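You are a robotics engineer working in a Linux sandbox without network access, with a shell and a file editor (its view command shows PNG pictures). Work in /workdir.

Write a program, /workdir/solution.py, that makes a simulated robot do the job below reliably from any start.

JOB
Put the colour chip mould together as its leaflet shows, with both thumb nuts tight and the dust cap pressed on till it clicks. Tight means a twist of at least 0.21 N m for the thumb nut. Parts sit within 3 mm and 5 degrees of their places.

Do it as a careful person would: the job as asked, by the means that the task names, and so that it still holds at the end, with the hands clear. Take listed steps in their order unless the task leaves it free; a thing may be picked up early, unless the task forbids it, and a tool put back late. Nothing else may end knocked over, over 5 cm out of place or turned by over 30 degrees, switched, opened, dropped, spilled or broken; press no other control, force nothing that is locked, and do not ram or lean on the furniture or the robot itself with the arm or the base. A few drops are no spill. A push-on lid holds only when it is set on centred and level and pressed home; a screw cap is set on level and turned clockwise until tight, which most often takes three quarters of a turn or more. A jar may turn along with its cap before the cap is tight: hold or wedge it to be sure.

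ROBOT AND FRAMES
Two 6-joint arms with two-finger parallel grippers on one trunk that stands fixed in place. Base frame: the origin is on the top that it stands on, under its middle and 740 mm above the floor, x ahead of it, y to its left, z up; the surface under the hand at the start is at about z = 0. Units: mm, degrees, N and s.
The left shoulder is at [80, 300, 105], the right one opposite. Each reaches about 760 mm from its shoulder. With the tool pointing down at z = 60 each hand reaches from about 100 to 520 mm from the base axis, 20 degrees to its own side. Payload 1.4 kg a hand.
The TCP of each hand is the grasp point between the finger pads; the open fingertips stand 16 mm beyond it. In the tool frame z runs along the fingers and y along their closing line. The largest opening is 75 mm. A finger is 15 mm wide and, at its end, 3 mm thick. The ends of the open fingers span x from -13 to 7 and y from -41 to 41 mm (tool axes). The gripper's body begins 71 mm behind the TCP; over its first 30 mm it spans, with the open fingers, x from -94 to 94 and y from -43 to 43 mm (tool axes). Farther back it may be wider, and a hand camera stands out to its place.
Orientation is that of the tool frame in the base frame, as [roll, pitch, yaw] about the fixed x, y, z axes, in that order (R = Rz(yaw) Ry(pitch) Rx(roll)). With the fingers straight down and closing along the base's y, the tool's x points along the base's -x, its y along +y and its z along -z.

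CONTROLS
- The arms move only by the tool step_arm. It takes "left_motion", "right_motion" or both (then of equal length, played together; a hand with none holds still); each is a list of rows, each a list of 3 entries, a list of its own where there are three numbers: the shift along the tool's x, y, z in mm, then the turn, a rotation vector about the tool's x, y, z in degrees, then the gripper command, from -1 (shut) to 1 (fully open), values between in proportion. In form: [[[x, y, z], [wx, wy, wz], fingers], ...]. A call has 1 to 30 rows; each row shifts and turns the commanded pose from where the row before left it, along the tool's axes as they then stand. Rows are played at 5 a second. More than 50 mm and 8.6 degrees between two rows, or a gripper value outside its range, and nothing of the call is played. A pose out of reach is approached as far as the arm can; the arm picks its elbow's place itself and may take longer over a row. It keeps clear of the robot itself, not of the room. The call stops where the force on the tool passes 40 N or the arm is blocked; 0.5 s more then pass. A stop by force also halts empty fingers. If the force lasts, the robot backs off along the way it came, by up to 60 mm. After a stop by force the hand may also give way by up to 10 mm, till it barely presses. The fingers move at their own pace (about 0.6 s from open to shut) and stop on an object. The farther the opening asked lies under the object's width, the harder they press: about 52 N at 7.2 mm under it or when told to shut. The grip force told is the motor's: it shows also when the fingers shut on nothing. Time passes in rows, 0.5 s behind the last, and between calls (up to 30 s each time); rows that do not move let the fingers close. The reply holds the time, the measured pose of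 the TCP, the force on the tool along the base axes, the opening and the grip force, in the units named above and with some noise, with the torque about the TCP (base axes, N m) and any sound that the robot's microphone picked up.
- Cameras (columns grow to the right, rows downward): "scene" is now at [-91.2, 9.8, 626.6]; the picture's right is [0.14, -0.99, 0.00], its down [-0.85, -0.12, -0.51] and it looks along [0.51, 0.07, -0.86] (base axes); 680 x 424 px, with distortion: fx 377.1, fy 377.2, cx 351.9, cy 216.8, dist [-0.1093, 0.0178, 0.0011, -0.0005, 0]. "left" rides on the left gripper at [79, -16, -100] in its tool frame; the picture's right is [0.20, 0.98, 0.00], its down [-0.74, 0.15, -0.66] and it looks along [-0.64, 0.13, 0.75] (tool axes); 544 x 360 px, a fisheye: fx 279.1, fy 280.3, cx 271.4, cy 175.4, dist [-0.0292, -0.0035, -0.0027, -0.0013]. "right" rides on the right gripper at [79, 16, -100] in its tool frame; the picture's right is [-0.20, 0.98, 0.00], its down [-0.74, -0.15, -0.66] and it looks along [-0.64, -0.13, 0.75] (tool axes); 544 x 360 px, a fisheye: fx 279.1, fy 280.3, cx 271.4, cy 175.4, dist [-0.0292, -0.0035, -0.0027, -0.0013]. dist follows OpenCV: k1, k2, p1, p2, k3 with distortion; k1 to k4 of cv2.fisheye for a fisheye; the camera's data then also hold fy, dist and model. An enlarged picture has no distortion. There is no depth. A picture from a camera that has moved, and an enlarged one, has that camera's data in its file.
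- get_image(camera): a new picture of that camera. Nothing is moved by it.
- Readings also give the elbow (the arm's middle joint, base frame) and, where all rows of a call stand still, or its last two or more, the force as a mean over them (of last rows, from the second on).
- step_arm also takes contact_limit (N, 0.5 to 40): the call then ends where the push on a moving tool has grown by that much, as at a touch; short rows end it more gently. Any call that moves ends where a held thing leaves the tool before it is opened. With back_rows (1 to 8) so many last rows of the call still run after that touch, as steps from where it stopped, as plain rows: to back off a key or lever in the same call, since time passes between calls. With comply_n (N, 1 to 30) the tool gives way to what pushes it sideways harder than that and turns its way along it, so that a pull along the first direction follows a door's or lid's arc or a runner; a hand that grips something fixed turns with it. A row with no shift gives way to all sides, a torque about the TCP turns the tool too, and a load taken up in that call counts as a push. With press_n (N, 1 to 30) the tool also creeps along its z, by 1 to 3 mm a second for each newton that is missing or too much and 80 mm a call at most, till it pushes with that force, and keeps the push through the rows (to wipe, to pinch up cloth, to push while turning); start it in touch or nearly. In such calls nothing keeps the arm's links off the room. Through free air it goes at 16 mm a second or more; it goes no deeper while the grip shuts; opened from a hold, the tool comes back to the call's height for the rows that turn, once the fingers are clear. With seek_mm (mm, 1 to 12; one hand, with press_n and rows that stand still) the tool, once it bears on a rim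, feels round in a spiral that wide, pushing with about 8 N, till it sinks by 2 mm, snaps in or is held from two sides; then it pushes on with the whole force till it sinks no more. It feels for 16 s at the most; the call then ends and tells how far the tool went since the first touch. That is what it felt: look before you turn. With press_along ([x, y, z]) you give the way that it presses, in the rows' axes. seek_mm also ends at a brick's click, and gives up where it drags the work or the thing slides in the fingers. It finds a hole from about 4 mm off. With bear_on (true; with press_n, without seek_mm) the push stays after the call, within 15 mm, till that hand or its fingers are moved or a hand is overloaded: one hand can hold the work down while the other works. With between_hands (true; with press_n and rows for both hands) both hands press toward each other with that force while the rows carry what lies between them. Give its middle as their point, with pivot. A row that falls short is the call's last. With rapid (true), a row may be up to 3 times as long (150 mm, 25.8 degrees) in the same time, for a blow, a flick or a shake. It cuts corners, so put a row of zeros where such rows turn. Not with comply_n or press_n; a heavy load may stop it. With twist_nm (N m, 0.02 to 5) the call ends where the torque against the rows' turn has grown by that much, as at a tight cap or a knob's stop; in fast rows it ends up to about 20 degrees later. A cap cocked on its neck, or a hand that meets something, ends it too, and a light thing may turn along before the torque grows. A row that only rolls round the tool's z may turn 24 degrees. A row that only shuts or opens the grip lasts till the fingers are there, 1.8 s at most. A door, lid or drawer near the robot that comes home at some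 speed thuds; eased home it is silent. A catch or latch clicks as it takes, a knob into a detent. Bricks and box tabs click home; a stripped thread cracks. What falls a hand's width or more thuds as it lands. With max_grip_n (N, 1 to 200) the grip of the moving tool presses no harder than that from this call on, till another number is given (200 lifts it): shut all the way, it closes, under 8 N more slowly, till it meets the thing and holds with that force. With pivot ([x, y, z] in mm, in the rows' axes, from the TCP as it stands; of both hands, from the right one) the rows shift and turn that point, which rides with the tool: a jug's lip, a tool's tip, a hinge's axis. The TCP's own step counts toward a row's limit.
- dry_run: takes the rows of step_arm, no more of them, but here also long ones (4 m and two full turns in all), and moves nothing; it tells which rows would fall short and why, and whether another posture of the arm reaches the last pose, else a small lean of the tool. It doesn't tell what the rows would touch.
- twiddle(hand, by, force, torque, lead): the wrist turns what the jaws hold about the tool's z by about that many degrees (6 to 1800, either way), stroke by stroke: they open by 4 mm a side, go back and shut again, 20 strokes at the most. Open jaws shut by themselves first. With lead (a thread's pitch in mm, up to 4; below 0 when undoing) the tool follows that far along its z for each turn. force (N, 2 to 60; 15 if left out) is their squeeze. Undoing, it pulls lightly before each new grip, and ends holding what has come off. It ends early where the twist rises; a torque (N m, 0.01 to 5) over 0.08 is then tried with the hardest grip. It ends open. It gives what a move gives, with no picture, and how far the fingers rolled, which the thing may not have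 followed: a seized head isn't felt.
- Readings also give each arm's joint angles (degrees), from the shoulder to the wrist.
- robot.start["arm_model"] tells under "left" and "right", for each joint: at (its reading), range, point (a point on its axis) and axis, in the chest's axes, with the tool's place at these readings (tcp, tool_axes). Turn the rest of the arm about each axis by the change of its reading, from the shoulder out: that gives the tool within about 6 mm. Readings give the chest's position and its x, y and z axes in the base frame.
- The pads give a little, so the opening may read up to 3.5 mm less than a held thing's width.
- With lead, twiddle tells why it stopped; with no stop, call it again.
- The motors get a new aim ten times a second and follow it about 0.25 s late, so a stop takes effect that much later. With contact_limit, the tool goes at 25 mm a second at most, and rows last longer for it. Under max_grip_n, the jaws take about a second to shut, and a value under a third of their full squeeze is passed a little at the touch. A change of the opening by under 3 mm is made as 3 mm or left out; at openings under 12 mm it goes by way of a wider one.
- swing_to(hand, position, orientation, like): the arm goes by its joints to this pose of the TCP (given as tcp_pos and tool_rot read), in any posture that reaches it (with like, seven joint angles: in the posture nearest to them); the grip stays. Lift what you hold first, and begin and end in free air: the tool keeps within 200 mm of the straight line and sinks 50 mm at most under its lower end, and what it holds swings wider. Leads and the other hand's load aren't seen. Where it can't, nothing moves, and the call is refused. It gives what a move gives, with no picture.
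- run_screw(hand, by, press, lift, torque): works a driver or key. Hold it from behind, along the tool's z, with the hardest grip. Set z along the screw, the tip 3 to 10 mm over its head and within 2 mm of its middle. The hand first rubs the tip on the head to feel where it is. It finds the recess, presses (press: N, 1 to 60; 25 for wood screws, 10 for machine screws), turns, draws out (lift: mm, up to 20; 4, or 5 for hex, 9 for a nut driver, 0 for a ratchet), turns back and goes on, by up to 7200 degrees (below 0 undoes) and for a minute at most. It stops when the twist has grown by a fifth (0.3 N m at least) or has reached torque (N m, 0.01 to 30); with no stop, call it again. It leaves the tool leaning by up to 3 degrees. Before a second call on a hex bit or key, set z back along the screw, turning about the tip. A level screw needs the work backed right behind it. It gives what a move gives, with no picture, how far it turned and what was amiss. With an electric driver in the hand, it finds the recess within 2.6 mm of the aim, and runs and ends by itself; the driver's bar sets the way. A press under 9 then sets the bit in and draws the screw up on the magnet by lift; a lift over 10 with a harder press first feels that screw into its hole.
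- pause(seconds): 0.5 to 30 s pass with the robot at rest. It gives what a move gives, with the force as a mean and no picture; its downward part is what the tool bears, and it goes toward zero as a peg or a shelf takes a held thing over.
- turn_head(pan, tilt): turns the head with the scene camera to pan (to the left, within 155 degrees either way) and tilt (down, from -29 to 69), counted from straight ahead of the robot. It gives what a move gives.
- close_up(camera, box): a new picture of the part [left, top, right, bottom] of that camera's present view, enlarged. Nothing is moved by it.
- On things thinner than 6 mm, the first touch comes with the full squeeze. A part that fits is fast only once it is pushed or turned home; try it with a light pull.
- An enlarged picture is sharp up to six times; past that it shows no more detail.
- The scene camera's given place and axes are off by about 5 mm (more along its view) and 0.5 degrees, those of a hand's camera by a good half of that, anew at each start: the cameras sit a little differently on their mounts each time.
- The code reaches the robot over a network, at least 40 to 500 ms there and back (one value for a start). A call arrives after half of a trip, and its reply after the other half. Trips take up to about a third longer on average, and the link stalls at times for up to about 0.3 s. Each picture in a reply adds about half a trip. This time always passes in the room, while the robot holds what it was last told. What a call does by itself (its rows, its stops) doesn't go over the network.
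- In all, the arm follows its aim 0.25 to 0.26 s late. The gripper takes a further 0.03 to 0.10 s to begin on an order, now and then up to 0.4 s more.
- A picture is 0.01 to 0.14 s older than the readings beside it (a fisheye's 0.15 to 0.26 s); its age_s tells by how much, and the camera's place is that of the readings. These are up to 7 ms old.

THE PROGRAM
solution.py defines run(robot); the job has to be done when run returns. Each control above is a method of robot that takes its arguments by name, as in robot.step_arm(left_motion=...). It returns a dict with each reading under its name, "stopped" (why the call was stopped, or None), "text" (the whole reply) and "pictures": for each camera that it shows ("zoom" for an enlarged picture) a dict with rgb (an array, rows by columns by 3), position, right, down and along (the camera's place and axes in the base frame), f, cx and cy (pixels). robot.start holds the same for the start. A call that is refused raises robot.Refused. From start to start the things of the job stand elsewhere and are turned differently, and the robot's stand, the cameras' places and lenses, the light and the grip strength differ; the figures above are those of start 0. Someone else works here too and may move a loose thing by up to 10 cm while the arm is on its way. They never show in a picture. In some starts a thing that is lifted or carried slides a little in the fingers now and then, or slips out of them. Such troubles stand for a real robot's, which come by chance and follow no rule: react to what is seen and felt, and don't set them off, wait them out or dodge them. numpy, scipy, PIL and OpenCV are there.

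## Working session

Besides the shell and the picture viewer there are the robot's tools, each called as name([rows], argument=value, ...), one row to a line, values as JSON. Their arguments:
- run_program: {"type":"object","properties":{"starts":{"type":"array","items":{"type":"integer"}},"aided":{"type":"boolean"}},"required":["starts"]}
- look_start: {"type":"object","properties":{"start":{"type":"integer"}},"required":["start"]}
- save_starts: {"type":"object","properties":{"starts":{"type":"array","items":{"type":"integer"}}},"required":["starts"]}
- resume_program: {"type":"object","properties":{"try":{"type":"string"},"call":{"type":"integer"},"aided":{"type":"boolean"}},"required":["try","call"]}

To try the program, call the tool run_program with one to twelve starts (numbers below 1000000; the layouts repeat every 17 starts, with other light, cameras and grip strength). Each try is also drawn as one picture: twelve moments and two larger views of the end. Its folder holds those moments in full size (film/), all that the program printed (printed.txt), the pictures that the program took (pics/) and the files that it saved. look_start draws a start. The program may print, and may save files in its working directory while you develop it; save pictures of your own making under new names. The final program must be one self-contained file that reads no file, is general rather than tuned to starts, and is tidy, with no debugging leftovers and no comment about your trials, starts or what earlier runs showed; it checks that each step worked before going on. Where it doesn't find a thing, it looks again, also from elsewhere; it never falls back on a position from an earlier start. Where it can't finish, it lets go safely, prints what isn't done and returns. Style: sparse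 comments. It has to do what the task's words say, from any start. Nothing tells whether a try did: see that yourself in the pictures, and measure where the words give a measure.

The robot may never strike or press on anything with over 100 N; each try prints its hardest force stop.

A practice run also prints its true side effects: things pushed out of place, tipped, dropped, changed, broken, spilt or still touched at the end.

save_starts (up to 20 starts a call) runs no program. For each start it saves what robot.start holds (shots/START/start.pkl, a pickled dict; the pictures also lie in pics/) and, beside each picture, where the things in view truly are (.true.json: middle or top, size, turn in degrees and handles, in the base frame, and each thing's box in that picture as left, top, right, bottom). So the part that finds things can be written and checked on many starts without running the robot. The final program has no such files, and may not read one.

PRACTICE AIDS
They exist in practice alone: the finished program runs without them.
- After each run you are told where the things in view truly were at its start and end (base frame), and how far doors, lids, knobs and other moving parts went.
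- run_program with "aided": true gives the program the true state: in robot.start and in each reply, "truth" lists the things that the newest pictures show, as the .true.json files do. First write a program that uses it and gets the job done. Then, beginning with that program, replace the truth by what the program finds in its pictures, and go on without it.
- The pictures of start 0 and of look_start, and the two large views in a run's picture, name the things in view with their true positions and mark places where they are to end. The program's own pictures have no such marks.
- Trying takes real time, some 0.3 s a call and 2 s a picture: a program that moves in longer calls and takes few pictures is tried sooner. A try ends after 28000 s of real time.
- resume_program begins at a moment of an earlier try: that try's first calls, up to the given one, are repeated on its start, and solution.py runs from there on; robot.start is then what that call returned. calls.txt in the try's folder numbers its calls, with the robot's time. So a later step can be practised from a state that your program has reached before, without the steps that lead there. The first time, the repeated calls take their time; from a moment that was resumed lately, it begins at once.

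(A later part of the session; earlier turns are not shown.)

```bash
cd /workdir; for r in 56 65 66; do grep -B9 -A1 "STOPPED" runs/028_start$r/log.txt | grep -vE "TROUBLE|polish" | cut -c1-165; done
```

```text
 1467   o149 thumb nut score 0.74 seen 155 sur 3 d [-1.2  0.3  1.7] [-0.6 -0.5 -0. ] at [ 216.3 -175.2   18.7] TRUE [ 213 -179   17] t0 y-178.0
 1467 plan thumb nut right cost 19.1 from [ 214.6 -174.9   28.9] z [ 1.4 -0.2 -9.9] to [249.2 -64.   85.9] z [ 0.9  1.  -9.9] seat 1 [39, 39]
 1469   grip right 39 -> 39.4 0.0
 1470   go [ 214.6 -174.7   63.9] miss [-0.1 -0.2  3.9] [0.  0.3 0.3] lag [0. 0. 0.]
 1472   go [ 214.6 -174.8   48.9] miss [ 0.2 -0.2  1.2] [0.1 0.2 0.1] lag [-0.2  0.1 -2.9]
 1474   o150 thumb nut score 0.70 seen 152 sur 1 d [-0.1  0.1  0.8] [-0.2 -0.1 -0. ] at [ 216.7 -175.1   17.9] TRUE [ 213 -179   17] t0 y-178.0
 1477   go [ 215.  -174.9   32.8] miss [-0.5  0.6  0.1] [0.  0.4 0. ] lag [ 0.4  0.4 -3.5]
 1478   go [ 215.  -174.9   28.8] miss [-0.7  0.2 -0. ] [0.  0.4 0. ] lag [ 0.4  0.4 -3.5]
 1481   grip right 0 -> 26.7 60.5
 1484   STOPPED stopped in row 5 (right hand): the held thing left the tool; the commanded pose is now the measured one
--
 1493   o151 thumb nut score 0.76 seen 151 sur 0 d [ 0.1  0.7 -0.5] [-0.3  1.2 -0.1] at [160.1 -66.9  10.4] TRUE [155 -70  10] t7 y-94.0
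 1495   o153 thumb nut score 0.75 seen 150 sur 0 d [ 0.1 -0.  -0.3] [0.1 0.  0. ] at [160.1 -66.9  10.4] TRUE [155 -70  10] t7 y-94.0
 1502 plan thumb nut right cost 24.4 from [159.2 -66.7  25.2] z [ -0.5   0.1 -10. ] to [248.7 -61.9  88.9] z [ 2.5 -0.6 -9.7] seat 1 [39, 39]
 1504   grip right 39 -> 39.0 0.1
 1505   go [159.2 -66.7  60.2] miss [ 0.6 -1.2  1.4] [-0.  -0.5  0.3] lag [0. 0. 0.]
 1506   go [159.2 -66.7  44.7] miss [ 0.3 -0.9  1. ] [-0.  -0.4  0.2] lag [0. 0. 0.]
 1508   o154 thumb nut score 0.62 seen 153 sur 7 d [ 0.7  0.2 -0.2] [0.4 0.8 0.4] at [160.8 -66.7  10.1] TRUE [155 -70  10] t7 y-94.0
 1522   go [160.  -66.7  29. ] miss [0.3 0.1 4.2] [ 0.2 -0.6 -0.1] lag [ -2.1   0.6 -12.3]
 1534   STOPPED stopped in row 2 (right hand): the arm was blocked (hand on something outside); the commanded pose is now the measured one
 1458   o104 core pin score 0.92 seen 90 sur 1 d [-0.1 -0.2 -1.8] [-0.  -0.1  0. ] at [336.  161.5  11.1] TRUE [332 164  13] t90 y-179.0
 1460 plan core pin left cost 45.8 from [335.6 180.3  26.4] z [ 0.1 -6.1 -7.9] to [ 239.7 -243.4   40.9] z [ 2.1 -7.7 -6.1] seat None [22, 22]
 1464   grip left 22 -> 21.7 0.1
 1465   go [335.6 180.3  61.4] miss [-1.9 -0.3  0.7] [-0.1  0.2 -0.2] lag [0. 0. 0.]
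 1466   go [335.6 180.3  38.3] miss [-1.4  0.1  0.9] [-0.1  0.1 -0.3] lag [0. 0. 0.]
 1468   o105 core pin score 0.95 seen 90 sur 0 d [-0.  -0.5 -2.2] [ 0.2 -0.   0. ] at [335.8 161.4  10.9] TRUE [332 164  13] t90 y-179.0
 1472   go [335.6 180.   30.5] miss [ 0.1  0.3 -0.1] [-0.3  0.2 -0.1] lag [ 2.7 -0.8 -0.7]
 1476   go [335.6 180.   26.5] miss [ 0.1 -0.2 -0.2] [-0.3  0.2 -0. ] lag [ 2.6 -0.9 -0.9]
 1479   grip left 0 -> 8.6 51.1
 1481   STOPPED stopped in row 5 (left hand): the held thing left the tool; the commanded pose is now the measured one
--
 1735   o129 guide pin score 0.89 seen 123 sur 1 d [-0.6 -0.2  1. ] [ 0.2 -0.3 -0. ] at [444.6 282.7  30. ] TRUE [440 287  29] t0 y-55.0
 1736 plan guide pin left cost 18.1 from [442.6 282.5  47.8] z [ 1.3  0.1 -9.9] to [265.5  71.2  57.9] z [-0.  -1.3 -9.9] seat 0 [24, 24]
 1738   grip left 24 -> 24.4 0.0
 1739   go [442.6 282.4  82.8] miss [0.1 0.4 2.7] [0.2 0.1 0.5] lag [0. 0. 0.]
 1741   go [442.6 282.4  72.8] miss [-0.7  0.9  1.2] [0.2 0.2 0.4] lag [0. 0. 0.]
 1742   o130 guide pin score 0.93 seen 124 sur 1 d [-0.4  0.2  1.2] [-0.1 -0.1 -0. ] at [444.3 282.9  30.2] TRUE [440 287  29] t0 y-55.0
 1745   go [442.4 282.8  51.9] miss [-0.3  0.8 -0.4] [0.2 0.  0.4] lag [-0.1 -0.2 -2.7]
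 1746   go [442.3 282.8  47.9] miss [-0.2  0.7  0.3] [0.2 0.  0.3] lag [-0.1 -0.2 -2.7]
 1748   grip left 0 -> 10.7 51.1
 1751   STOPPED stopped in row 5 (left hand): the held thing left the tool; the commanded pose is now the measured one
  789   o52 cavity insert score 0.92 seen 278 sur 0 d [-0.2  0.1  0.2] [-0.1 -0.1 -0. ] at [309.4  59.1  21.2] TRUE [300  57  21] t0 y-28.0
  789 plan cavity insert left cost 21.1 from [304.6  61.7  38.6] z [ 2.3 -1.2 -9.7] to [ 255.1 -105.9   48.9] z [-0.  -2.6 -9.7] seat 1 [54, 54]
  791   grip left 54 -> 54.0 0.0
  792   go [304.6  61.7  73.6] miss [-0.6 -0.   2.2] [-0.  -0.1  0.1] lag [0. 0. 0.]
  795   go [304.6  61.7  56.2] miss [-0.2 -0.2  0.8] [-0.  -0.1  0.1] lag [ 0.7 -0.2 -2.2]
  796   o53 cavity insert score 0.90 seen 270 sur 0 d [ 0.2 -0.3  0.2] [ 0.1 -0.1  0.2] at [309.8  58.7  21.2] TRUE [300  57  21] t0 y-28.0
  797   go [304.8  61.4  42.6] miss [-0.8  0.1  0.5] [-0.1 -0.1 -0.1] lag [ 0.7 -0.2 -2.2]
  799   go [304.8  61.4  38.6] miss [-0.5 -0.3 -0.3] [-0.1 -0.1 -0.1] lag [ 0.5  0.3 -3.2]
  801   grip left 0 -> 41.8 50.4
  804   STOPPED stopped in row 5 (left hand): the held thing left the tool; the commanded pose is now the measured one
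```

```bash
cd /workdir; ls; ls src; wc -l src/*; cat build.sh; cat src/a_geom.py src/b_parts.py
```

```text
__pycache__
an4.py
build.sh
cal.pkl
cal.py
dev.py
dims.py
e1.py
ed.py
errfit.py
exp1.py
exp2.py
exp3.py
exp4.py
fing.py
fits.pkl
kin.py
lg.sh
mkstate.py
mont.py
mounts.pkl
pics
rect.py
runs
shots
show.py
solution.py
src
start0
t.py
t1.py
t2.py
t3.py
t4.py
t5.py
t6.py
tscan.py
tsurvey.py
v
z_debug.py
z_exp.py
z_state.py
z_truth.py
a_geom.py
b_parts.py
c_vision.py
d_belief.py
e_arm.py
f_plan.py
g_look.py
h_job.py
h_znuts.py
i_job.py
  211 src/a_geom.py
  169 src/b_parts.py
  283 src/c_vision.py
  131 src/d_belief.py
  215 src/e_arm.py
  179 src/f_plan.py
  236 src/g_look.py
  315 src/h_job.py
  100 src/h_znuts.py
  218 src/i_job.py
 2057 total
#!/bin/bash
# usage: build.sh [extra dev files]
cd /workdir; cat src/*.py "$@" > solution.py; python3 -m py_compile solution.py
"""Assembles the colour chip mould with two arms, guided by edge models of its parts.

Poses are 4 x 4 matrices in mm; angles are degrees. A twist is (shift, turn) in a pose's own axes.
"""
from collections import Counter
from functools import lru_cache

import cv2
import numpy as np
from scipy.spatial import ConvexHull
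from scipy.spatial.transform import Rotation

norm = np.linalg.norm
UP = np.array([0.0, 0.0, 1.0])


class Failed(Exception):
    """A step did not work."""


# ---------------------------------------------------------------- geometry

def turn(vector):
    return cv2.Rodrigues(np.radians(np.asarray(vector, float)))[0]


def turn_of(R):
    return Rotation.from_matrix(R).as_rotvec(degrees=True)


def pose(p=(0, 0, 0), R=np.eye(3)):
    T = np.eye(4)
    T[:3, :3], T[:3, 3] = R, p
    return T


def spin(x=0.0, y=0.0, z=0.0):
    return pose(R=turn([x, y, z]))


def shift(x=0.0, y=0.0, z=0.0):
    return pose((x, y, z))


def raised(T, by):
    return shift(z=by) @ T


def drawn_back(T, by):
    """A tool's pose, raised in the plane between its fingers; next to an arm's foot it backs out along them."""
    cramped = np.hypot(T[0, 3] - 60, abs(T[1, 3]) - 300) < 135
    return pose(by * (-T[:3, 2] if cramped else unit(UP - T[2, 1] * T[:3, 1]))) @ T


def inv(T):
    return pose(-T[:3, :3].T @ T[:3, 3], T[:3, :3].T)


def apply(T, X):
    return np.asarray(X, float) @ T[:3, :3].T + T[:3, 3]


def moved(T, twist):
    return T @ pose(twist[:3], turn(twist[3:]))


def twist_to(A, B):
    D = inv(A) @ B
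    return np.r_[D[:3, 3], turn_of(D[:3, :3])]


def unit(v):
    return v / (norm(v, axis=-1, keepdims=True) + 1e-12)


def angle(a, b):
    return np.degrees(np.arctan2(norm(np.cross(a, b)), np.dot(a, b)))


def swing(a, b):
    """The shortest turn that takes direction a to direction b."""
    return turn(unit(np.cross(a, b)) * angle(a, b))


def corners(low, high):
    return np.array([[x, y, z] for x in (low[0], high[0]) for y in (low[1], high[1])
                     for z in (low[2], high[2])], float)


def ring(x, y, z, r, n):
    a = np.arange(n) * 2 * np.pi / n
    return np.column_stack([x + r * np.cos(a), y + r * np.sin(a), np.full(n, float(z))])


def block(low, high):
    return Solid(corners(low, high))


class Solid:
    """A convex body."""

    def __init__(self, points):
        hull = ConvexHull(points)
        self.points = hull.points[hull.vertices]
        self.planes = np.unique(hull.equations.round(4), axis=0)
        self.middle = (self.points.min(0) + self.points.max(0)) / 2
        self.radius = norm(self.points - self.middle, axis=1).max()
        pairs = {(min(a, b), max(a, b)) for face in hull.simplices for a, b in zip(face, np.roll(face, 1))}
        skin = np.vstack([np.linspace(hull.points[a], hull.points[b], 12) for a, b in pairs])
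        cells = np.round(skin / max(3.0, self.radius / 8))
        self.skin = np.vstack([self.points, skin[np.unique(cells, axis=0, return_index=True)[1]]])

    def distance(self, X):
        return (X @ self.planes[:, :3].T + self.planes[:, 3]).max(1)

    def hides(self, eye, X, grow):
        """Which of the points X lie behind this body, seen from eye."""
        gap = self.planes[:, :3] @ eye + self.planes[:, 3] - grow
        rate = (X - eye) @ self.planes[:, :3].T + 1e-9
        at = -gap / rate
        enter = np.where(rate < 0, at, 0).max(1)
        return (enter > 0) & (enter < np.where(rate < 0, 1, at).min(1, initial=1))


class Shape:
    """The edges that a thing shows and the convex bodies that it is made of."""

    def __init__(self, step=1.0, solids=()):
        self.step = step
        self.edges = np.zeros((0, 7))
        self.walls = []
        self.solids = list(solids)

    def path(self, points, weight=1.0):
        points = np.asarray(points, float)
            n = max(1, round(norm(b - a) / self.step))
            X = a + np.outer((np.arange(n) + 0.5) / n, b - a)
            self.edges = np.r_[self.edges, np.c_[X, np.tile(np.r_[unit(b - a), weight], (n, 1))]]
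        return self

    def frame(self, x, y, z, weight=1.0, at=(0, 0)):
        return self.path(np.add([(x, y, z), (-x, y, z), (-x, -y, z), (x, -y, z), (x, y, z)], (*at, 0)), weight)

    def circle(self, r, z, x=0.0, y=0.0, weight=1.0):
        n = max(20, round(2 * np.pi * r / self.step))
        X = ring(x, y, z, r, n)
        self.edges = np.r_[self.edges, np.c_[X, np.cross(UP, X - (x, y, z)) / r, np.full(n, weight)]]
        return self

    def box(self, x, y, low, high, foot=1.0, at=(0, 0)):
        points = corners((-x, -y, low), (x, y, high)) + (*at, 0)
        self.solids.append(Solid(points))
        for post in points.reshape(4, 2, 3):
            self.path(post, foot)
        return self.frame(x, y, high, 1.0, at).frame(x, y, low, foot, at)

    def lathe(self, profile, x=0.0, y=0.0):
        """A convex turned body; profile lists (radius, height, weight of that rim)."""
        self.solids.append(Solid(np.vstack([ring(x, y, z, r, 24) for r, z, _ in profile])))
        for r, z, weight in profile:
            if weight:
                self.circle(r, z, x, y, weight)
        for (r, z, _), (r2, z2, _) in zip(profile, profile[1:]):
            if r == r2:
                self.walls.append((x, y, r, z, z2))
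        return self

    def join(self, other, T):
        rows = other.edges.copy()
        rows[:, :3], rows[:, 3:6] = apply(T, rows[:, :3]), rows[:, 3:6] @ T[:3, :3].T
        rows[:, 6] *= other.step / self.step
        self.edges = np.r_[self.edges, rows]
        self.solids += [Solid(apply(T, solid.points)) for solid in other.solids]
        return self

    def outline(self, eye):
        """Rows of point, direction and weight for the edges that are seen from eye."""
        rows = [self.edges]
        for x, y, r, low, high in self.walls:
            far = np.hypot(eye[0] - x, eye[1] - y)
            if far > r:
                n = max(2, round((high - low) / self.step))
                z = low + (np.arange(n) + 0.5) * (high - low) / n
                for side in (-1, 1):
                    a = np.arctan2(eye[1] - y, eye[0] - x) + side * np.arccos(r / far)
                    row = np.tile([x + r * np.cos(a), y + r * np.sin(a), 0, 0, 0, 1, 1], (n, 1))
                    row[:, 2] = z
                    rows.append(row)
        rows = np.vstack(rows)
        for solid in self.solids:
            rows = rows[~solid.hides(eye, rows[:, :3], -0.1)]
        return rows

    @property
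    def points(self):
        return np.vstack([solid.points for solid in self.solids])


def gap(a, A, b, B, limit):
    """The distance between shapes a and b at poses A and B, or the limit if it is more."""
    there, back = inv(B) @ A, inv(A) @ B
    middles, radii = apply(there, [s.middle for s in a.solids]), np.array([s.radius for s in a.solids])
    for other in b.solids:
        for i in np.flatnonzero(other.distance(middles) - radii < limit):
            solid = a.solids[i]
            limit = min(limit, other.distance(apply(there, solid.skin)).min(),
                        solid.distance(apply(back, other.skin)).min())
    return limit


# ---------------------------------------------------------------- the kit

BOARD_TOP = 8.0
PAD = np.array([-1.0, 0.0, 16.0])   # middle of the fingertips' end, in the tool's frame


class Kind:
    """A kind of thing, with the turns that leave it alike, the ways it may lie and the ways to grip it.

    A grip pinches the part at a height on its axis, with the fingertips a bite beyond that point.
    """

    def __init__(self, name, colour, shape, twins=(), turned=False, heights=(0,), bites=(0,), axes=(1,), count=1):
        self.name, self.colour, self.shape, self.turned, self.count = name, colour, shape, turned, count
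        self.squeeze = 12 if colour == 'red' else 200
        self.half = shape.points.max(0)
        self.radius = norm(shape.points, axis=1).max()
        twins = [np.eye(4), *twins]
        self.alike = np.array([T @ spin(z=a) for T in twins for a in range(0, 360 if turned else 1, 15)])
        self.faces = [np.eye(4), spin(y=90), spin(y=180)]
        if turned:
            self.faces = self.faces[:4 - len(twins)]
            tilts = [(0, 1), (25, 8), (55, 14), (90, 20), (125, 14), (155, 8), (180, 1)][:10 - 3 * len(twins)]
            ways = [(1, 1, lean, height, bite) for lean in np.arange(-142.5, 143, 7.5) for height in heights
                    for bite in bites if bite >= 2 or np.abs(turn([0, lean, 0])[0, ::2]) @ (5.1, bite) > 2.8]
            ways += [(2, 1, 0, 0, bite) for bite in bites if bite >= 2]
            attitudes = [spin(z=(180 if tilt == 90 and len(twins) > 1 else 360) * i / n) @ spin(y=tilt)
                         for tilt, n in tilts for i in range(n)]
        else:
            self.faces += [spin(x=90), spin(y=-90), spin(x=-90)][:5 - 2 * len(twins)]
            self.faces = self.faces if len(axes) > 1 else self.faces[:1]
            ways = [(axis, side, lean, 0, bite) for axis in axes for side in (1, -1)
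                    for lean in (np.arange(-180, 180, 7.5) if len(axes) > 1 else range(-28, 29, 4)) for bite in bites]
            attitudes = [spin(z=a) @ face for face in self.faces
                         for a in np.arange(0, 360 if len(axes) > 1 else 180, 400 / self.radius)]
        self.stances = [raised(T, -self.bottom(T)) for T in attitudes]
        self.grips = np.array([self.grip(*way) for way in ways])
        self.widths = np.array([2 * self.half[way[0]] for way in ways])
        self.flaws = np.array([0.35 * (max(bites) - bite) + 0.15 * abs(height - heights[0]) + 2 * (axis == 2)
                               for axis, _, _, height, bite in ways])

    @staticmethod
    def grip(axis, side, lean, height, bite):
        closing = side * np.eye(3)[axis]
        along = -UP if axis < 2 else np.eye(3)[0]
        R = np.column_stack([np.cross(closing, along), closing, along])
        return pose(height * UP, R) @ spin(y=lean) @ pose(bite * UP - PAD)

    def turn_between(self, A, B):
        """The angle between two poses of such a part, apart from turns that leave it alike."""
        D = inv(A) @ B @ self.alike
        cosine = D[:, 2, 2] if self.turned else (np.trace(D, axis1=1, axis2=2) - 2) / 2
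        return np.degrees(np.arccos(min(1, cosine.max())))

    def bottom(self, T):
        return apply(T, self.shape.points)[:, 2].min()


def board_shape():
    shape = Shape(4.0).box(150, 320, 0, BOARD_TOP, 0).box(15, 95, BOARD_TOP, 20, 0.5, (85, 200))
    shape.box(20, 20, BOARD_TOP, 22, 0.5, (87, -155))
    shape.solids += [block((42, y - 4, BOARD_TOP), (108, y + 4, 16)) for y in (18, -58)]
    return shape


def leaflet_shape():
    lean = spin(y=30)
    shape = Shape(4.0, [Solid(apply(lean, corners((0, -210, -2), (4, 210, 305))))])
    for y in (-210, -203, -101, 0, 101, 203, 210):
        shape.path(apply(lean, [(0, y, 8), (0, y, 180)]), 0.5)
    for z in (0, 7, 96):
        shape.path(apply(lean, [(0, -203, z), (0, 203, z)]))
    return shape


def stand_shape():
    """The head's pole and the feet of the arms."""
    shape = Shape(4.0).lathe([(42, 60, 0), (42, 300, 0)]).lathe([(54, 0, 0), (42, 60, 0)])
    for y in (-300, 300):
        shape.lathe([(42, 0, 0), (42, 55, 0), (60, 80, 0), (60, 140, 0)], 60, y)
        shape.solids.append(block((24, y - 100, 0), (96, y + 100, 3)))
    return shape


def bolster_shape():
    shape = Shape(2.0).box(95, 38, -22, 0, 0.3).frame(47.1, 21.8, 0)
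    for k in (-1, 1):
        shape.circle(6.6, 0, 58 * k, -16 * k).lathe([(4, 0, 0), (4, 45.3, 0.3), (3, 46.3, 1)], 80 * k)
    return shape


def plate_shape():
    shape = Shape(2.0).box(95, 26, -7, 7, 0.3).circle(7.5, 7)
    for k in (-1, 1):
        shape.circle(6.6, 7, 58 * k, -16 * k).circle(5, 7, 80 * k).circle(6, 7, 37.3 * k, 11 * k)
    return shape


def runner_shape():
    shape = Shape(1.0, [block((-10, -21, -13), (10, 21, 10)), block((-10, 3.2, 10), (10, 21, 13)),
                        block((-10, -21, 10), (10, -3.2, 13))]).frame(10, 21, -13)
    for k in (-1, 1):
        shape.path([(-10, 3.2 * k, 13), (-10, 21 * k, 13), (10, 21 * k, 13), (10, 3.2 * k, 13)])
        shape.path([(-10, 3.2 * k, 13), (10, 3.2 * k, 13)], 1.5)
        shape.path([(10 * k, -3.2, 13), (10 * k, -3.2, 10), (10 * k, 3.2, 10), (10 * k, 3.2, 13)], 2)
        for side in (-1, 1):
            shape.path([(10 * k, 21 * side, -13), (10 * k, 21 * side, 13)])
    return shape


def insert_shape():
    shape = Shape(1.0).box(18, 21, -13, 13).frame(13.9, 18.2, 13, 0.1, (2.1, 0)).circle(5.25, 11.5, 9.3, 11, 2.5)
    shape.path([(-18, -2, 13), (-18, -2, 12), (-18, 2, 12), (-18, 2, 13)], 3)
    shape.solids = [block((-18, -21, -13), (18, 21, 11.5)), block((-18, 18.2, 11.5), (18, 21, 13)),
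                    block((-18, -21, 11.5), (18, -18.2, 13))]
    return shape


def pin_shape(r, h, bevel):
    return Shape(0.5).lathe([(r - bevel, -h, 1), (r, bevel - h, 1), (r, h - bevel, 1), (r - bevel, h, 1)])


STAND = Kind('stand', None, stand_shape())
BOARD = Kind('kit board', 'blue', board_shape())
LEAFLET = Kind('leaflet', None, leaflet_shape())
FINGERS, CLOTH = (Kind(name, None, Shape(1.0, [block((0, 0, 0), (1, 1, 1))])) for name in ('fingers', 'cloth'))
BOLSTER = Kind('bolster', 'steel', bolster_shape(), [spin(z=180)])
RUNNER = Kind('runner block', 'black', runner_shape(), [spin(z=180)], bites=(-2.5, 2, 6), axes=(0, 1, 2))
INSERT = Kind('cavity insert', 'brass', insert_shape(), bites=(-2.5, 2, 6), axes=(0, 1, 2), count=2)
CORE_PIN = Kind('core pin', 'black', pin_shape(4.9, 14.5, 1.4), [spin(x=180)], True,
                heights=(2, 6, 9.5), bites=(0, 1.5, 3, 4.5, 7), count=2)
GUIDE_PIN = Kind('guide pin', 'steel', pin_shape(5.9, 21, 1.7), [spin(x=180)], True,
                 heights=(5, 11, 16), bites=(1, 2.2, 3.5, 5, 8), count=2)
PLATE = Kind('top plate', 'steel', plate_shape(), [spin(z=180)], bites=(5, 10))
NUT = Kind('thumb nut', 'black', Shape(0.7).lathe([(9.1, -9, 1), (9.1, -2.9, 0)])
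           .lathe([(13.6, -2.9, 1), (13.6, 8, 0), (12.9, 9, 1)]).circle(4.2, 9).circle(4.2, -9),
           turned=True, heights=(3,), bites=(4, 7, 9.5), count=2)
BUSH = Kind('sprue bush', 'steel', Shape(0.7).lathe([(5.4, -17, 0.5), (6.8, -15.6, 0.5), (6.8, -3.2, 0)])
            .lathe([(12, -3.2, 1), (12, 15.5, 1), (10.5, 17, 1)]),
            turned=True, heights=(7,), bites=(4, 7.5))
RING = Kind('locating ring', 'orange', Shape(1.0).lathe([(22, -5.5, 1), (22, 4.7, 1), (21.2, 5.5, 1)])
            .circle(13.4, 5.5).circle(13, -5.5), [spin(x=180)], True, bites=(2, 3.8))
CAP = Kind('dust cap', 'red', Shape(1.0).lathe([(15, -8, 1), (15, 6.5, 1), (13.5, 8, 1)]).circle(12, -8),
           turned=True, bites=(3, 6))
UPPER_ARM = Shape(4.0).lathe([(30, -55, 0), (62, -20, 0), (62, 264, 0)])
PARTS = (PLATE, INSERT, RING, CAP, RUNNER, NUT, BUSH, GUIDE_PIN, CORE_PIN)


@lru_cache(None)
def hand_shape(opening, side):
    """The hand in the tool's frame: two fingers, the body, the wrist and the camera."""
    z = np.array([16, 14.5, 7, 0, -6, -12, -30, -50, -70])
    front = np.array([5.2, 6.6, 7.2, 7.2, 7.3, 7.3, 9.2, 9.9, 11])
    back = np.array([-5, -6.9, -13.7, -19.4, -23, -27.9, -42.5, -53.4, -80])
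    outer = opening / 2 + np.array([0, 2, 3, 4.2, 5.2, 6.1, 12.2, 20.1, 21])
    inner = opening / 2 + 0.04 * np.maximum(0, -6 - z)
    shape = Shape(1.0)
    for k in (-1, 1):
        shape.path(np.c_[front, k * outer, z][:-1])
        if opening > 30:
            shape.path(np.r_[[(front[0], k * inner[0], z[0])], np.c_[back, k * inner, z][:-1]])
        for part in (slice(0, 6), slice(5, 9)):
            shape.solids.append(Solid(np.vstack([np.c_[x, k * y, z][part] for x in (front, back)
                                                 for y in (inner, outer)])))
    shape.solids += [block((-108, -46, -110), (18, 46, -66)), block((-85, -40, -205), (-3, 40, -110)),
                     block((0, -16 * side - 20, -135), (99, -16 * side + 20, -82))]
    return shape
```

```bash
cd /workdir; cat src/c_vision.py src/d_belief.py
```

```text
# ---------------------------------------------------------------- seeing

def camera_pose(data):
    axes = np.column_stack([data['right'], data['down'], data['along']])
    return pose(data['position'], Rotation.from_matrix(axes).as_matrix())


def to_pixels(lens, X):
    """Pixels of points that are given in the camera's frame."""
    x = X[:, :2] / np.maximum(X[:, 2:], 1.0)
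    k = lens.get('dist')
    if k is not None:
        r = norm(x, axis=1, keepdims=True) + 1e-9
        if lens.get('model') == 'fisheye':
            t = np.arctan(r)
            x = x / r * t * (1 + k[0] * t ** 2 + k[1] * t ** 4 + k[2] * t ** 6 + k[3] * t ** 8)
        else:
            r = np.minimum(r, 1.6)
            x = x * (1 + k[0] * r ** 2 + k[1] * r ** 4)
    return x * (lens['f'], lens.get('fy', lens['f'])) + (lens['cx'], lens['cy'])


def slopes(picture):
    """Products of a picture's slopes along x and y, summed over its colours."""
    gx, gy = (cv2.Sobel(picture, cv2.CV_32F, *d) / 8 for d in ((1, 0), (0, 1)))
    return [(a * b).sum(2) for a, b in ((gx, gx), (gx, gy), (gy, gy))]


class View:
    """A picture, its camera, and the bodies that may hide things in it."""

    def __init__(self, data, camera):
        self.lens, self.camera = data, camera
        self.block([])
        self.eye = camera.eye(camera.belief.x, data)
        self.rgb = np.asarray(data['rgb'])
        self.size = np.array(self.rgb.shape[1::-1])
        self.grain = max(0.5, float(np.median(norm(np.diff(self.tone, axis=1), axis=2))))

    @property
    @lru_cache(2)
    def tone(self):
        return cv2.GaussianBlur(np.sqrt(np.float32(self.rgb) + 12) * 20, (0, 0), 0.8)

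    def pixels(self, X):
        return to_pixels(self.lens, apply(inv(self.eye), np.atleast_2d(X)))

    def ray(self, uv):
        """The direction to a pixel of an enlarged picture."""
        return unit(self.eye[:3, :3] @ np.r_[(uv - (self.lens['cx'], self.lens['cy'])) / self.lens['f'], 1])

    def at_height(self, point, z):
        """The point at height z that is seen behind or before this one."""
        eye = self.eye[:3, 3]
        return eye + (point - eye) * (z - eye[2]) / (point[..., 2:] - eye[2])

    @property
    @lru_cache(2)
    def tints(self):
        hue, depth, light = cv2.split(cv2.cvtColor(cv2.blur(np.float32(self.rgb) / 255, (3, 3)), cv2.COLOR_RGB2HSV))
        tints = {'brass': (np.abs(hue - 50) < 18) & (depth > 0.35), 'orange': (np.abs(hue - 23) < 13) & (depth > 0.5),
                 'red': (np.abs(hue - 180) > 166) & (depth > 0.45), 'black': light < 0.33}
        tints['steel'] = ~np.any([tints['brass'], tints['orange'], tints['red'], light < 0.15], 0)
        tints['blue'] = (np.abs(hue - 215) < 25) & (depth > 0.3) & (light > 0.25)
        return tints

    def cover(self, bodies, margin=0):
        """A mask of where these convex bodies, given by their corners, lie in the picture."""
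        mask = np.zeros(self.rgb.shape[:2], np.uint8)
        for points in bodies:
            points = points[apply(inv(self.eye), points)[:, 2] > 20]
            if len(points):
                hull = cv2.convexHull(np.clip(self.pixels(points), -2e4, 2e4).astype(np.int32))
                cv2.fillConvexPoly(mask, hull, 1)
                cv2.polylines(mask, [hull], True, 1, 1 + int(2 * margin))
        return mask > 0

    def patches(self, colour, z):
        """The convex outlines at height z of the large patches of a colour on the table, the largest first."""
        x, y = np.meshgrid(np.arange(-50, 560, 2.0), np.arange(-760, 760, 2.0))
        uv = self.pixels(np.c_[x.ravel(), y.ravel(), np.full(x.size, z)]).reshape(*x.shape, 2)
        plan = cv2.remap(self.tints[colour].astype(np.uint8), uv.astype(np.float32), None, cv2.INTER_NEAREST)
        plan = cv2.morphologyEx(plan, cv2.MORPH_OPEN, np.ones((3, 3)))
        rims = [rim for rim in cv2.findContours(plan, cv2.RETR_EXTERNAL, cv2.CHAIN_APPROX_SIMPLE)[0]
                if cv2.contourArea(rim) > 1200]
        return [(2 * cv2.convexHull(rim)[:, 0] + (x[0, 0], y[0, 0])).astype(np.float32)
                for rim in sorted(rims, key=cv2.contourArea, reverse=True)]

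    def knots(self, mask, size):
        """Pixels round which sharp edges of several directions crowd within the mask, the clearest first."""
        xx, xy, yy = slopes(self.tone - cv2.GaussianBlur(self.tone, (0, 0), 2.5))
        weight = mask * (xx + yy) / (xx + yy + (2 + 2 * self.grain) ** 2) * (xx + yy > (1 + self.grain) ** 2)
        bent = weight * np.array([xx + yy, xx - yy, 2 * xy]) / (xx + yy + 1e-6)
        step = max(1, int(size / 5))
        total, a, b = (cv2.GaussianBlur(cv2.blur(layer, (step, step))[::step, ::step], (0, 0), size / step,
                                        borderType=cv2.BORDER_CONSTANT) for layer in bent.astype(np.float32))
        crowd = (total - np.hypot(a, b)) * size
        peaks = np.argwhere((crowd >= cv2.dilate(crowd, np.ones((5, 5)))) & (crowd > 0.15))
        return step * peaks[np.argsort(-crowd[tuple(peaks.T)])][:, ::-1]

    def inside(self, uv, border=3):
        return ((uv > border) & (uv < self.size - 1 - border)).all(-1)

    def scale(self, point):
        """Pixels to a mm at that point."""
        return self.lens['f'] / max(apply(inv(self.eye), point)[2], 1.0)

    def block(self, things):
        placed = [(solid, T) for shape, T in ((thing.shape, thing.T) for thing in things) for solid in shape.solids]
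        self.blockers = [(solid, inv(T)) for solid, T in placed]
        self.balls = np.reshape([(*apply(T, solid.middle), solid.radius) for solid, T in placed], (-1, 4))

    def outline(self, shape, T, blocked=True):
        eye = self.eye[:3, 3]
        rows = shape.outline(apply(inv(T), eye))
        X = apply(T, rows[:, :3])
        seen = self.inside(self.pixels(X))
        if blocked and seen.any():
            middle = X[seen].mean(0)
            ray, to = unit(middle - eye), self.balls[:, :3] - eye
            aside = norm(to - np.outer(to @ ray, ray), axis=1) - self.balls[:, 3]
            for i in np.flatnonzero(aside < norm(X[seen] - middle, axis=1).max() + 1):
                solid, back = self.blockers[i]
                seen &= ~solid.hides(apply(back, eye), apply(back, X), 0.4)
        return rows[seen]

    def trace(self, rows, T):
        """Pixels, normals and weights of outline rows; edges seen end-on count less."""
        uv = self.pixels(apply(T, rows[:, :3]))
        along = self.pixels(apply(T, rows[:, :3] + 0.1 * rows[:, 3:6])) - uv
        weight = rows[:, 6] * np.minimum(1, norm(along, axis=1) / (0.1 * self.scale(T[:3, 3])))
        return uv, unit(along)[:, ::-1] * (1, -1), weight

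    def crossings(self, uv, normal, reach):
        """Offsets along each normal and how clear an edge peaks there (0 to 1)."""
        d = np.arange(-reach - 2, reach + 2.01, 0.5)
        profile = 0
        for t in (-2, -1, 0, 1, 2):
            at = (uv + t * normal[:, ::-1] * (1, -1))[:, None] + d[:, None] * normal[:, None]
            profile = profile + cv2.remap(self.tone, at.astype(np.float32), None, cv2.INTER_LINEAR,
                                          borderMode=cv2.BORDER_REPLICATE)
        slope = norm(profile[:, 3:] - profile[:, :-3], axis=2) / 7.5
        a, b, c = slope[:, :-2], slope[:, 1:-1], slope[:, 2:]
        offset = d[1:-4] + 0.75 + 0.25 * np.clip((c - a) / (2 * b - a - c + 1e-6), -1, 1)
        return offset, np.where((b >= a) & (b > c), b * b / (b * b + (1.2 + self.grain) ** 2), 0)

    @lru_cache(4)
    def edge_maps(self, shrink):
        """How clear an edge lies near each pixel of the shrunk picture, for twelve normals."""
        xx, xy, yy = slopes(cv2.resize(self.tone, None, fx=1 / shrink, fy=1 / shrink, interpolation=cv2.INTER_AREA))
        maps = []
        for a in np.arange(12) * np.pi / 12:
            across = np.maximum((xx - yy) * np.cos(2 * a) + 2 * xy * np.sin(2 * a) - 0.6 * (xx + yy), 0)
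            clear = (across / (across + 0.4 * (2.5 + self.grain) ** 2)).astype(np.float32)
            maps.append(cv2.GaussianBlur(clear, (0, 0), 0.7) - 0.5 * cv2.blur(clear, (9, 9)))
        return np.array(maps)

    @lru_cache(2)
    def padded_maps(self, shrink, pad):
        return np.pad(self.edge_maps(shrink), ((0, 0), (pad, pad + 1), (pad, pad + 1)))


def spread(T, shifts, turns):
    """Covariance of a twist of T from standard deviations along and about the outer axes."""
    R = np.kron(np.eye(2), T[:3, :3])
    return R.T @ np.diag(np.r_[np.broadcast_to(shifts, 3), np.broadcast_to(turns, 3)] ** 2.0) @ R


class Fit:
    """A pose, how much of its outline is borne out (0 to 1), and what the pictures alone say of it."""

    def __init__(self, T, score=0.0, seen=0.0, info=np.zeros((6, 6)), pull=np.zeros(6)):
        self.T, self.score, self.seen, self.info, self.pull = T, score, seen, info, pull
        self.evidence = seen * (score - 0.5)


def gleam(shape, T, view):
    """A bonus or penalty: a lying guide pin has faint sides, but bright streaks along it that end with it."""
    if shape is not GUIDE_PIN.shape or abs(T[2, 2]) > 0.3:
        return 0.0
    r, _, h = GUIDE_PIN.half
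    s, t = np.meshgrid(np.linspace(-0.6, 0.6, 15) * r, np.r_[-h - 7, np.linspace(-0.8, 0.8, 7) * h, h + 7])
    across = unit(np.cross(T[:3, 2], T[:3, 3] - view.eye[:3, 3]))
    uv = view.pixels(T[:3, 3] + np.outer(s, across) + np.outer(t, T[:3, 2])).reshape(*s.shape, 2)
    strip = cv2.remap(view.tone, np.float32(uv), None, cv2.INTER_LINEAR, borderMode=cv2.BORDER_REPLICATE).mean(2)
    strip -= strip.mean(1, keepdims=True)
    streaks = np.median(strip[1:-1], 0)
    beyond = np.clip(strip[[0, -1]] @ streaks / (streaks @ streaks + 1e-6), 0, 1).mean()
    ridge = np.abs(np.diff(streaks)).sum() - abs(streaks[0] - streaks[-1])
    return 0.4 * (ridge / (ridge + 80) * (1 - beyond) - 0.4)


def refine(shape, T, views, prior, cov, off=1.0):
    """Moves the pose T, whose edges may be off by some mm, till they lie on those of the views."""
    stiffness = np.linalg.inv(cov)
    scale = views[0].scale(T[:3, 3])
    fine = max(0.8, 0.17 * scale)
    for width in (*np.geomspace(max(off * scale, 2 * fine), fine, 7), fine):
        info, pull, found, total = np.zeros((6, 6)), np.zeros(6), 0.0, 0.0
        for view in views:
            rows = view.outline(shape, T)
            if len(rows) < 6:
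                continue
            uv, normal, weight = view.trace(rows, T)
            offset, clear = view.crossings(uv, normal, np.ceil(2.5 * width))
            likely = clear * np.exp(-0.5 * (offset / width) ** 2)
            best = np.arange(len(uv)), likely.argmax(1)
            J = np.column_stack([((view.pixels(apply(moved(T, d), rows[:, :3])) - uv) * normal).sum(1)
                                 for d in 0.01 * np.eye(6)]) / 0.01
            w = weight * likely[best] * min(1, 40 / weight.sum()) / (0.5 * width) ** 2
            info += J.T @ (J * w[:, None])
            pull += J.T @ (w * offset[best])
            found += weight @ likely[best]
            total += weight.sum()
        if not total:
            return Fit(T)
        step = np.linalg.solve(info + stiffness, pull + stiffness @ twist_to(T, prior))
        T = moved(T, step)
    return Fit(T, found / total + gleam(shape, T, views[0]), total * shape.step, info, pull - info @ step)


def shaken(fit, fitted, merit, enough):
    """Starts a middling fit anew from near by, since it may have caught the wrong one of two close rims."""
    for nudge in np.random.default_rng(0).normal(0, np.repeat([0.7, 4], 3), (20, 6)):
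        if 0.38 < fit.score < enough:
            fit = max(fit, fitted(moved(fit.T, nudge), 0.5), key=merit)
    return fit


def slide(shape, T, view, reach, grid, blocked=True):
    """The two best (score, pose) pairs when the shape is slid up to reach mm across the view."""
    rows = view.outline(shape, T, blocked)
    if len(rows) < 6:
        return []
    length = rows[:, 6].sum() * shape.step
    rows = rows[::1 + len(rows) // 120]
    scale = view.scale(T[:3, 3])
    shrink = int(np.clip(round(scale * grid), 1, 10))
    uv, normal, weight = view.trace(rows, T)
    n = 4 * int(np.ceil(reach * scale / shrink / 4))
    maps = view.padded_maps(shrink, n)
    bins = np.round(np.arctan2(normal[:, 1], normal[:, 0]) * 12 / np.pi).astype(int) % 12
    weight = weight / (np.bincount(bins, weight)[bins] + 1e-6) ** 0.25
    score = np.zeros((2 * n + 1, 2 * n + 1), np.float32)
    for (u, v), b, w in zip(np.round((uv + 0.5) / shrink - 0.5).astype(int), bins, weight / weight.sum()):
        score += w * maps[b, v:v + 2 * n + 1, u:u + 2 * n + 1]
    peaks = np.argwhere(score >= cv2.dilate(score, np.ones((5, 5))))
    hits = [(score[v, u], pose(view.eye[:3, :3] @ np.array([u - n, v - n, 0]) * shrink / scale) @ T)
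            for v, u in peaks[np.argsort(-score[tuple(peaks.T)])[:12]]]
    return sorted((((score + gleam(shape, T, view)) * length ** 0.5, T) for score, T in hits), key=lambda hit: -hit[0])[:2]


def grid_for(kind):
    return float(np.clip(kind.radius / 14, 0.8, 2.0))


def sweep(kind, shape, guesses, view, reach, count=7):
    """Likely poses of a part that lies about as in one of the guesses, up to reach mm from it."""
    hits = [(score, pose(view.at_height(T[:3, 3], guess[2, 3]), T[:3, :3])) for guess in guesses
            for score, T in slide(shape, guess, view, reach, grid_for(kind), False)]
    hits.sort(key=lambda hit: -hit[0])
    return [T for _, T in hits if T[2, 2] > 0.99][:1] + [T for _, T in hits[:count]]


def polish(kind, shape, hits, view, favourite=None, fully=True):
    """The best fit that the hits lead to; in doubt an upright one, or one that lies like the favourite fit."""
    def fitted(T, off, height):
        prior = pose(view.at_height(T[:3, 3], height), T[:3, :3])
        cov = spread(prior, (4, 4, 3), 10)
        cov[5, 5] *= 0.01 if kind.turned else 1
        return refine(shape, prior, [view], prior, cov, off)

    def merit(fit):
        alike = favourite is not None and kind.turn_between(fit.T, favourite.T) < 25
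        return fit.evidence + 0.1 * kind.radius * ((fit.T[2, 2] > 0.8) + 2 * alike)

    fits = [fitted(T, 1.2 * grid_for(kind), T[2, 3]) for T in hits] + [favourite] * bool(favourite)
    best = max(fits, key=merit, default=Fit(np.eye(4)))
    if fully and fits and len(kind.faces) > 1:
        height = best.T[2, 3]
        best = shaken(best, lambda T, off: fitted(T, off, height), merit, 0.78)
        best = max([best, *(fitted(best.T @ spin(*flip), 0.5, best.T[2, 3]) for flip in 180 * np.eye(3))], key=merit)
    return best


# ---------------------------------------------------------------- what is known

class Belief:
    """One Kalman filter over the errors of arms and cameras and the poses of things."""

    def __init__(self):
        self.x, self.P = np.zeros(0), np.zeros((0, 0))
        self.things = []

    def add(self, mean, deviation):
        slots = len(self.x) + np.arange(len(mean))
        self.x, self.P = np.r_[self.x, mean], np.pad(self.P, (0, len(mean)))
        self.P[slots, slots] = np.square(deviation)
        return slots

    def fade(self, slots, keep, fresh):
        """Keeps that share of what is known of the slots and adds a fresh covariance."""
        self.x[slots] *= keep
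        self.P[slots] *= np.reshape(keep, (-1, 1))
        self.P[:, slots] *= keep
        self.P[np.ix_(slots, slots)] += fresh

    def expect(self, thing, view):
        """Where the thing should appear, the Jacobian of that pose and its covariance."""
        def seen(x):
            T = inv(view.camera.eye(x, view.lens)) @ thing.pose(x)
            return pose(T[:3, 3] * (1 + x[thing.shrink]), T[:3, :3])

        T, H = seen(self.x), np.zeros((6, len(self.x)))
        for i in {*thing.slots, *thing.shrink, *view.camera.lens_slots}:
            x = self.x.copy()
            x[i] += 0.01
            H[:, i] = twist_to(T, seen(x)) / 0.01
        return view.eye @ T, H, H @ self.P @ H.T + 1e-4 * np.eye(6)

    def match(self, thing, view):
        """The best fit of a thing near where it is expected."""
        T, _, S = self.expect(thing, view)
        kind, shape = thing.kind, thing.shape
        draws = np.random.default_rng(0).multivariate_normal(np.zeros(6), S, 40)
        across = np.std(draws[:, :3] @ T[:3, :3].T @ view.eye[:3, :2], 0).max()
        wobble = np.radians(draws[:, 3:].std(0).max()) * norm(shape.edges[:, :3], axis=1).max()
        guesses = [T] + [moved(T, d) for d in draws[:int(3 * wobble ** 2)]]
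        hits = [hit for G in guesses for hit in slide(shape, G, view, 3 * across + 1, grid_for(kind))]
        hits = sorted(hits, key=lambda hit: -hit[0])[:4]

        def fitted(guess, off):
            fit = refine(shape, guess, [view], T, S, off)
            off = twist_to(T, fit.T)
            fit.surprise = off @ np.linalg.solve(S, off)
            return fit

        def merit(fit):
            return fit.score - 0.003 * fit.surprise

        fit = max((fitted(G, np.clip(wobble, 0.7, 2.5)) for G in (T, *(hit[1] for hit in hits))), key=merit)
        return shaken(fit, fitted, merit, 0.7) if len(kind.faces) > 1 else fit

    def learn(self, thing, view, fit):
        T, H, S = self.expect(thing, view)
        floor = spread(inv(view.eye) @ T, (0.12, 0.12, 0.004 * norm(T[:3, 3] - view.eye[:3, 3])), 0.15)
        gain = self.P @ H.T @ np.linalg.inv(np.eye(6) + fit.info @ (S + floor))
        self.x += gain @ (fit.info @ twist_to(T, fit.T) + fit.pull)
        self.P -= gain @ fit.info @ H @ self.P
        self.P = (self.P + self.P.T) / 2
        for other in self.things:
            other.local = moved(other.local, self.x[other.own])
            self.x[other.own] = 0
        view.eye = view.camera.eye(self.x, view.lens)


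class Thing:
    """Something with an uncertain pose, either in the room or riding on a hand or another thing."""

    def __init__(self, belief, kind, T, cov):
        self.belief, self.kind, self.shape = belief, kind, kind.shape
        self.own = belief.add(np.zeros(6), 0)
        self.shrink = belief.add([0], 0.25 / kind.radius * (kind in PARTS))  # it may look smaller than its model
        self.put(T, cov)
        belief.things.append(self)

    def put(self, T, cov, parent=None):
        self.parent = parent
        self.local = inv(parent.T) @ T if parent else T
        self.belief.fade(self.own, 0, cov)

    def loosen(self, shifts, turns):
        self.belief.fade(self.own, 1, spread(self.T, shifts, turns))

    def pose(self, x):
        T = moved(self.local, x[self.own])
        return self.parent.pose(x) @ T if self.parent else T

    @property
    def T(self):
        return self.pose(self.belief.x)

    def bodies(self):
        """Corners of its convex bodies, but for the board that things lie on and the pole that the head is on."""
        return [apply(self.T, solid.points) for solid in self.shape.solids[self.kind in (STAND, BOARD):]]

    @property
    def slots(self):
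        return [*self.own, *(self.parent.slots if self.parent else ())]


class Head:
    """The scene camera."""

    def __init__(self, robot, belief):
        self.robot, self.belief = robot, belief
        self.lens_slots = belief.add(np.zeros(6), [4, 4, 8, 0.45, 0.45, 0.45])
        self.lens = robot.start['pictures']['scene']

    def eye(self, x, lens):
        return moved(camera_pose(lens), x[self.lens_slots])

    def face(self, point):
        self.robot.turn_head(pan=float(np.degrees(np.arctan2(point[1], point[0] + 65))), tilt=60)
        self.lens = self.robot.get_image(camera='scene')['pictures']['scene']
        return View(self.lens, self)

    def look(self, points):
        size = np.array(self.lens['rgb'].shape[1::-1])
        uv = np.clip(View(self.lens, self).pixels(points), 0, size)
        half = np.maximum(np.ptp(uv, axis=0), size / 6) / 2
        middle = np.clip((uv.min(0) + uv.max(0)) / 2, half, size - half)
        reply = self.robot.close_up(camera='scene', box=[int(v) for v in (*(middle - half), *(middle + half))])
        return View(reply['pictures']['zoom'], self)
```

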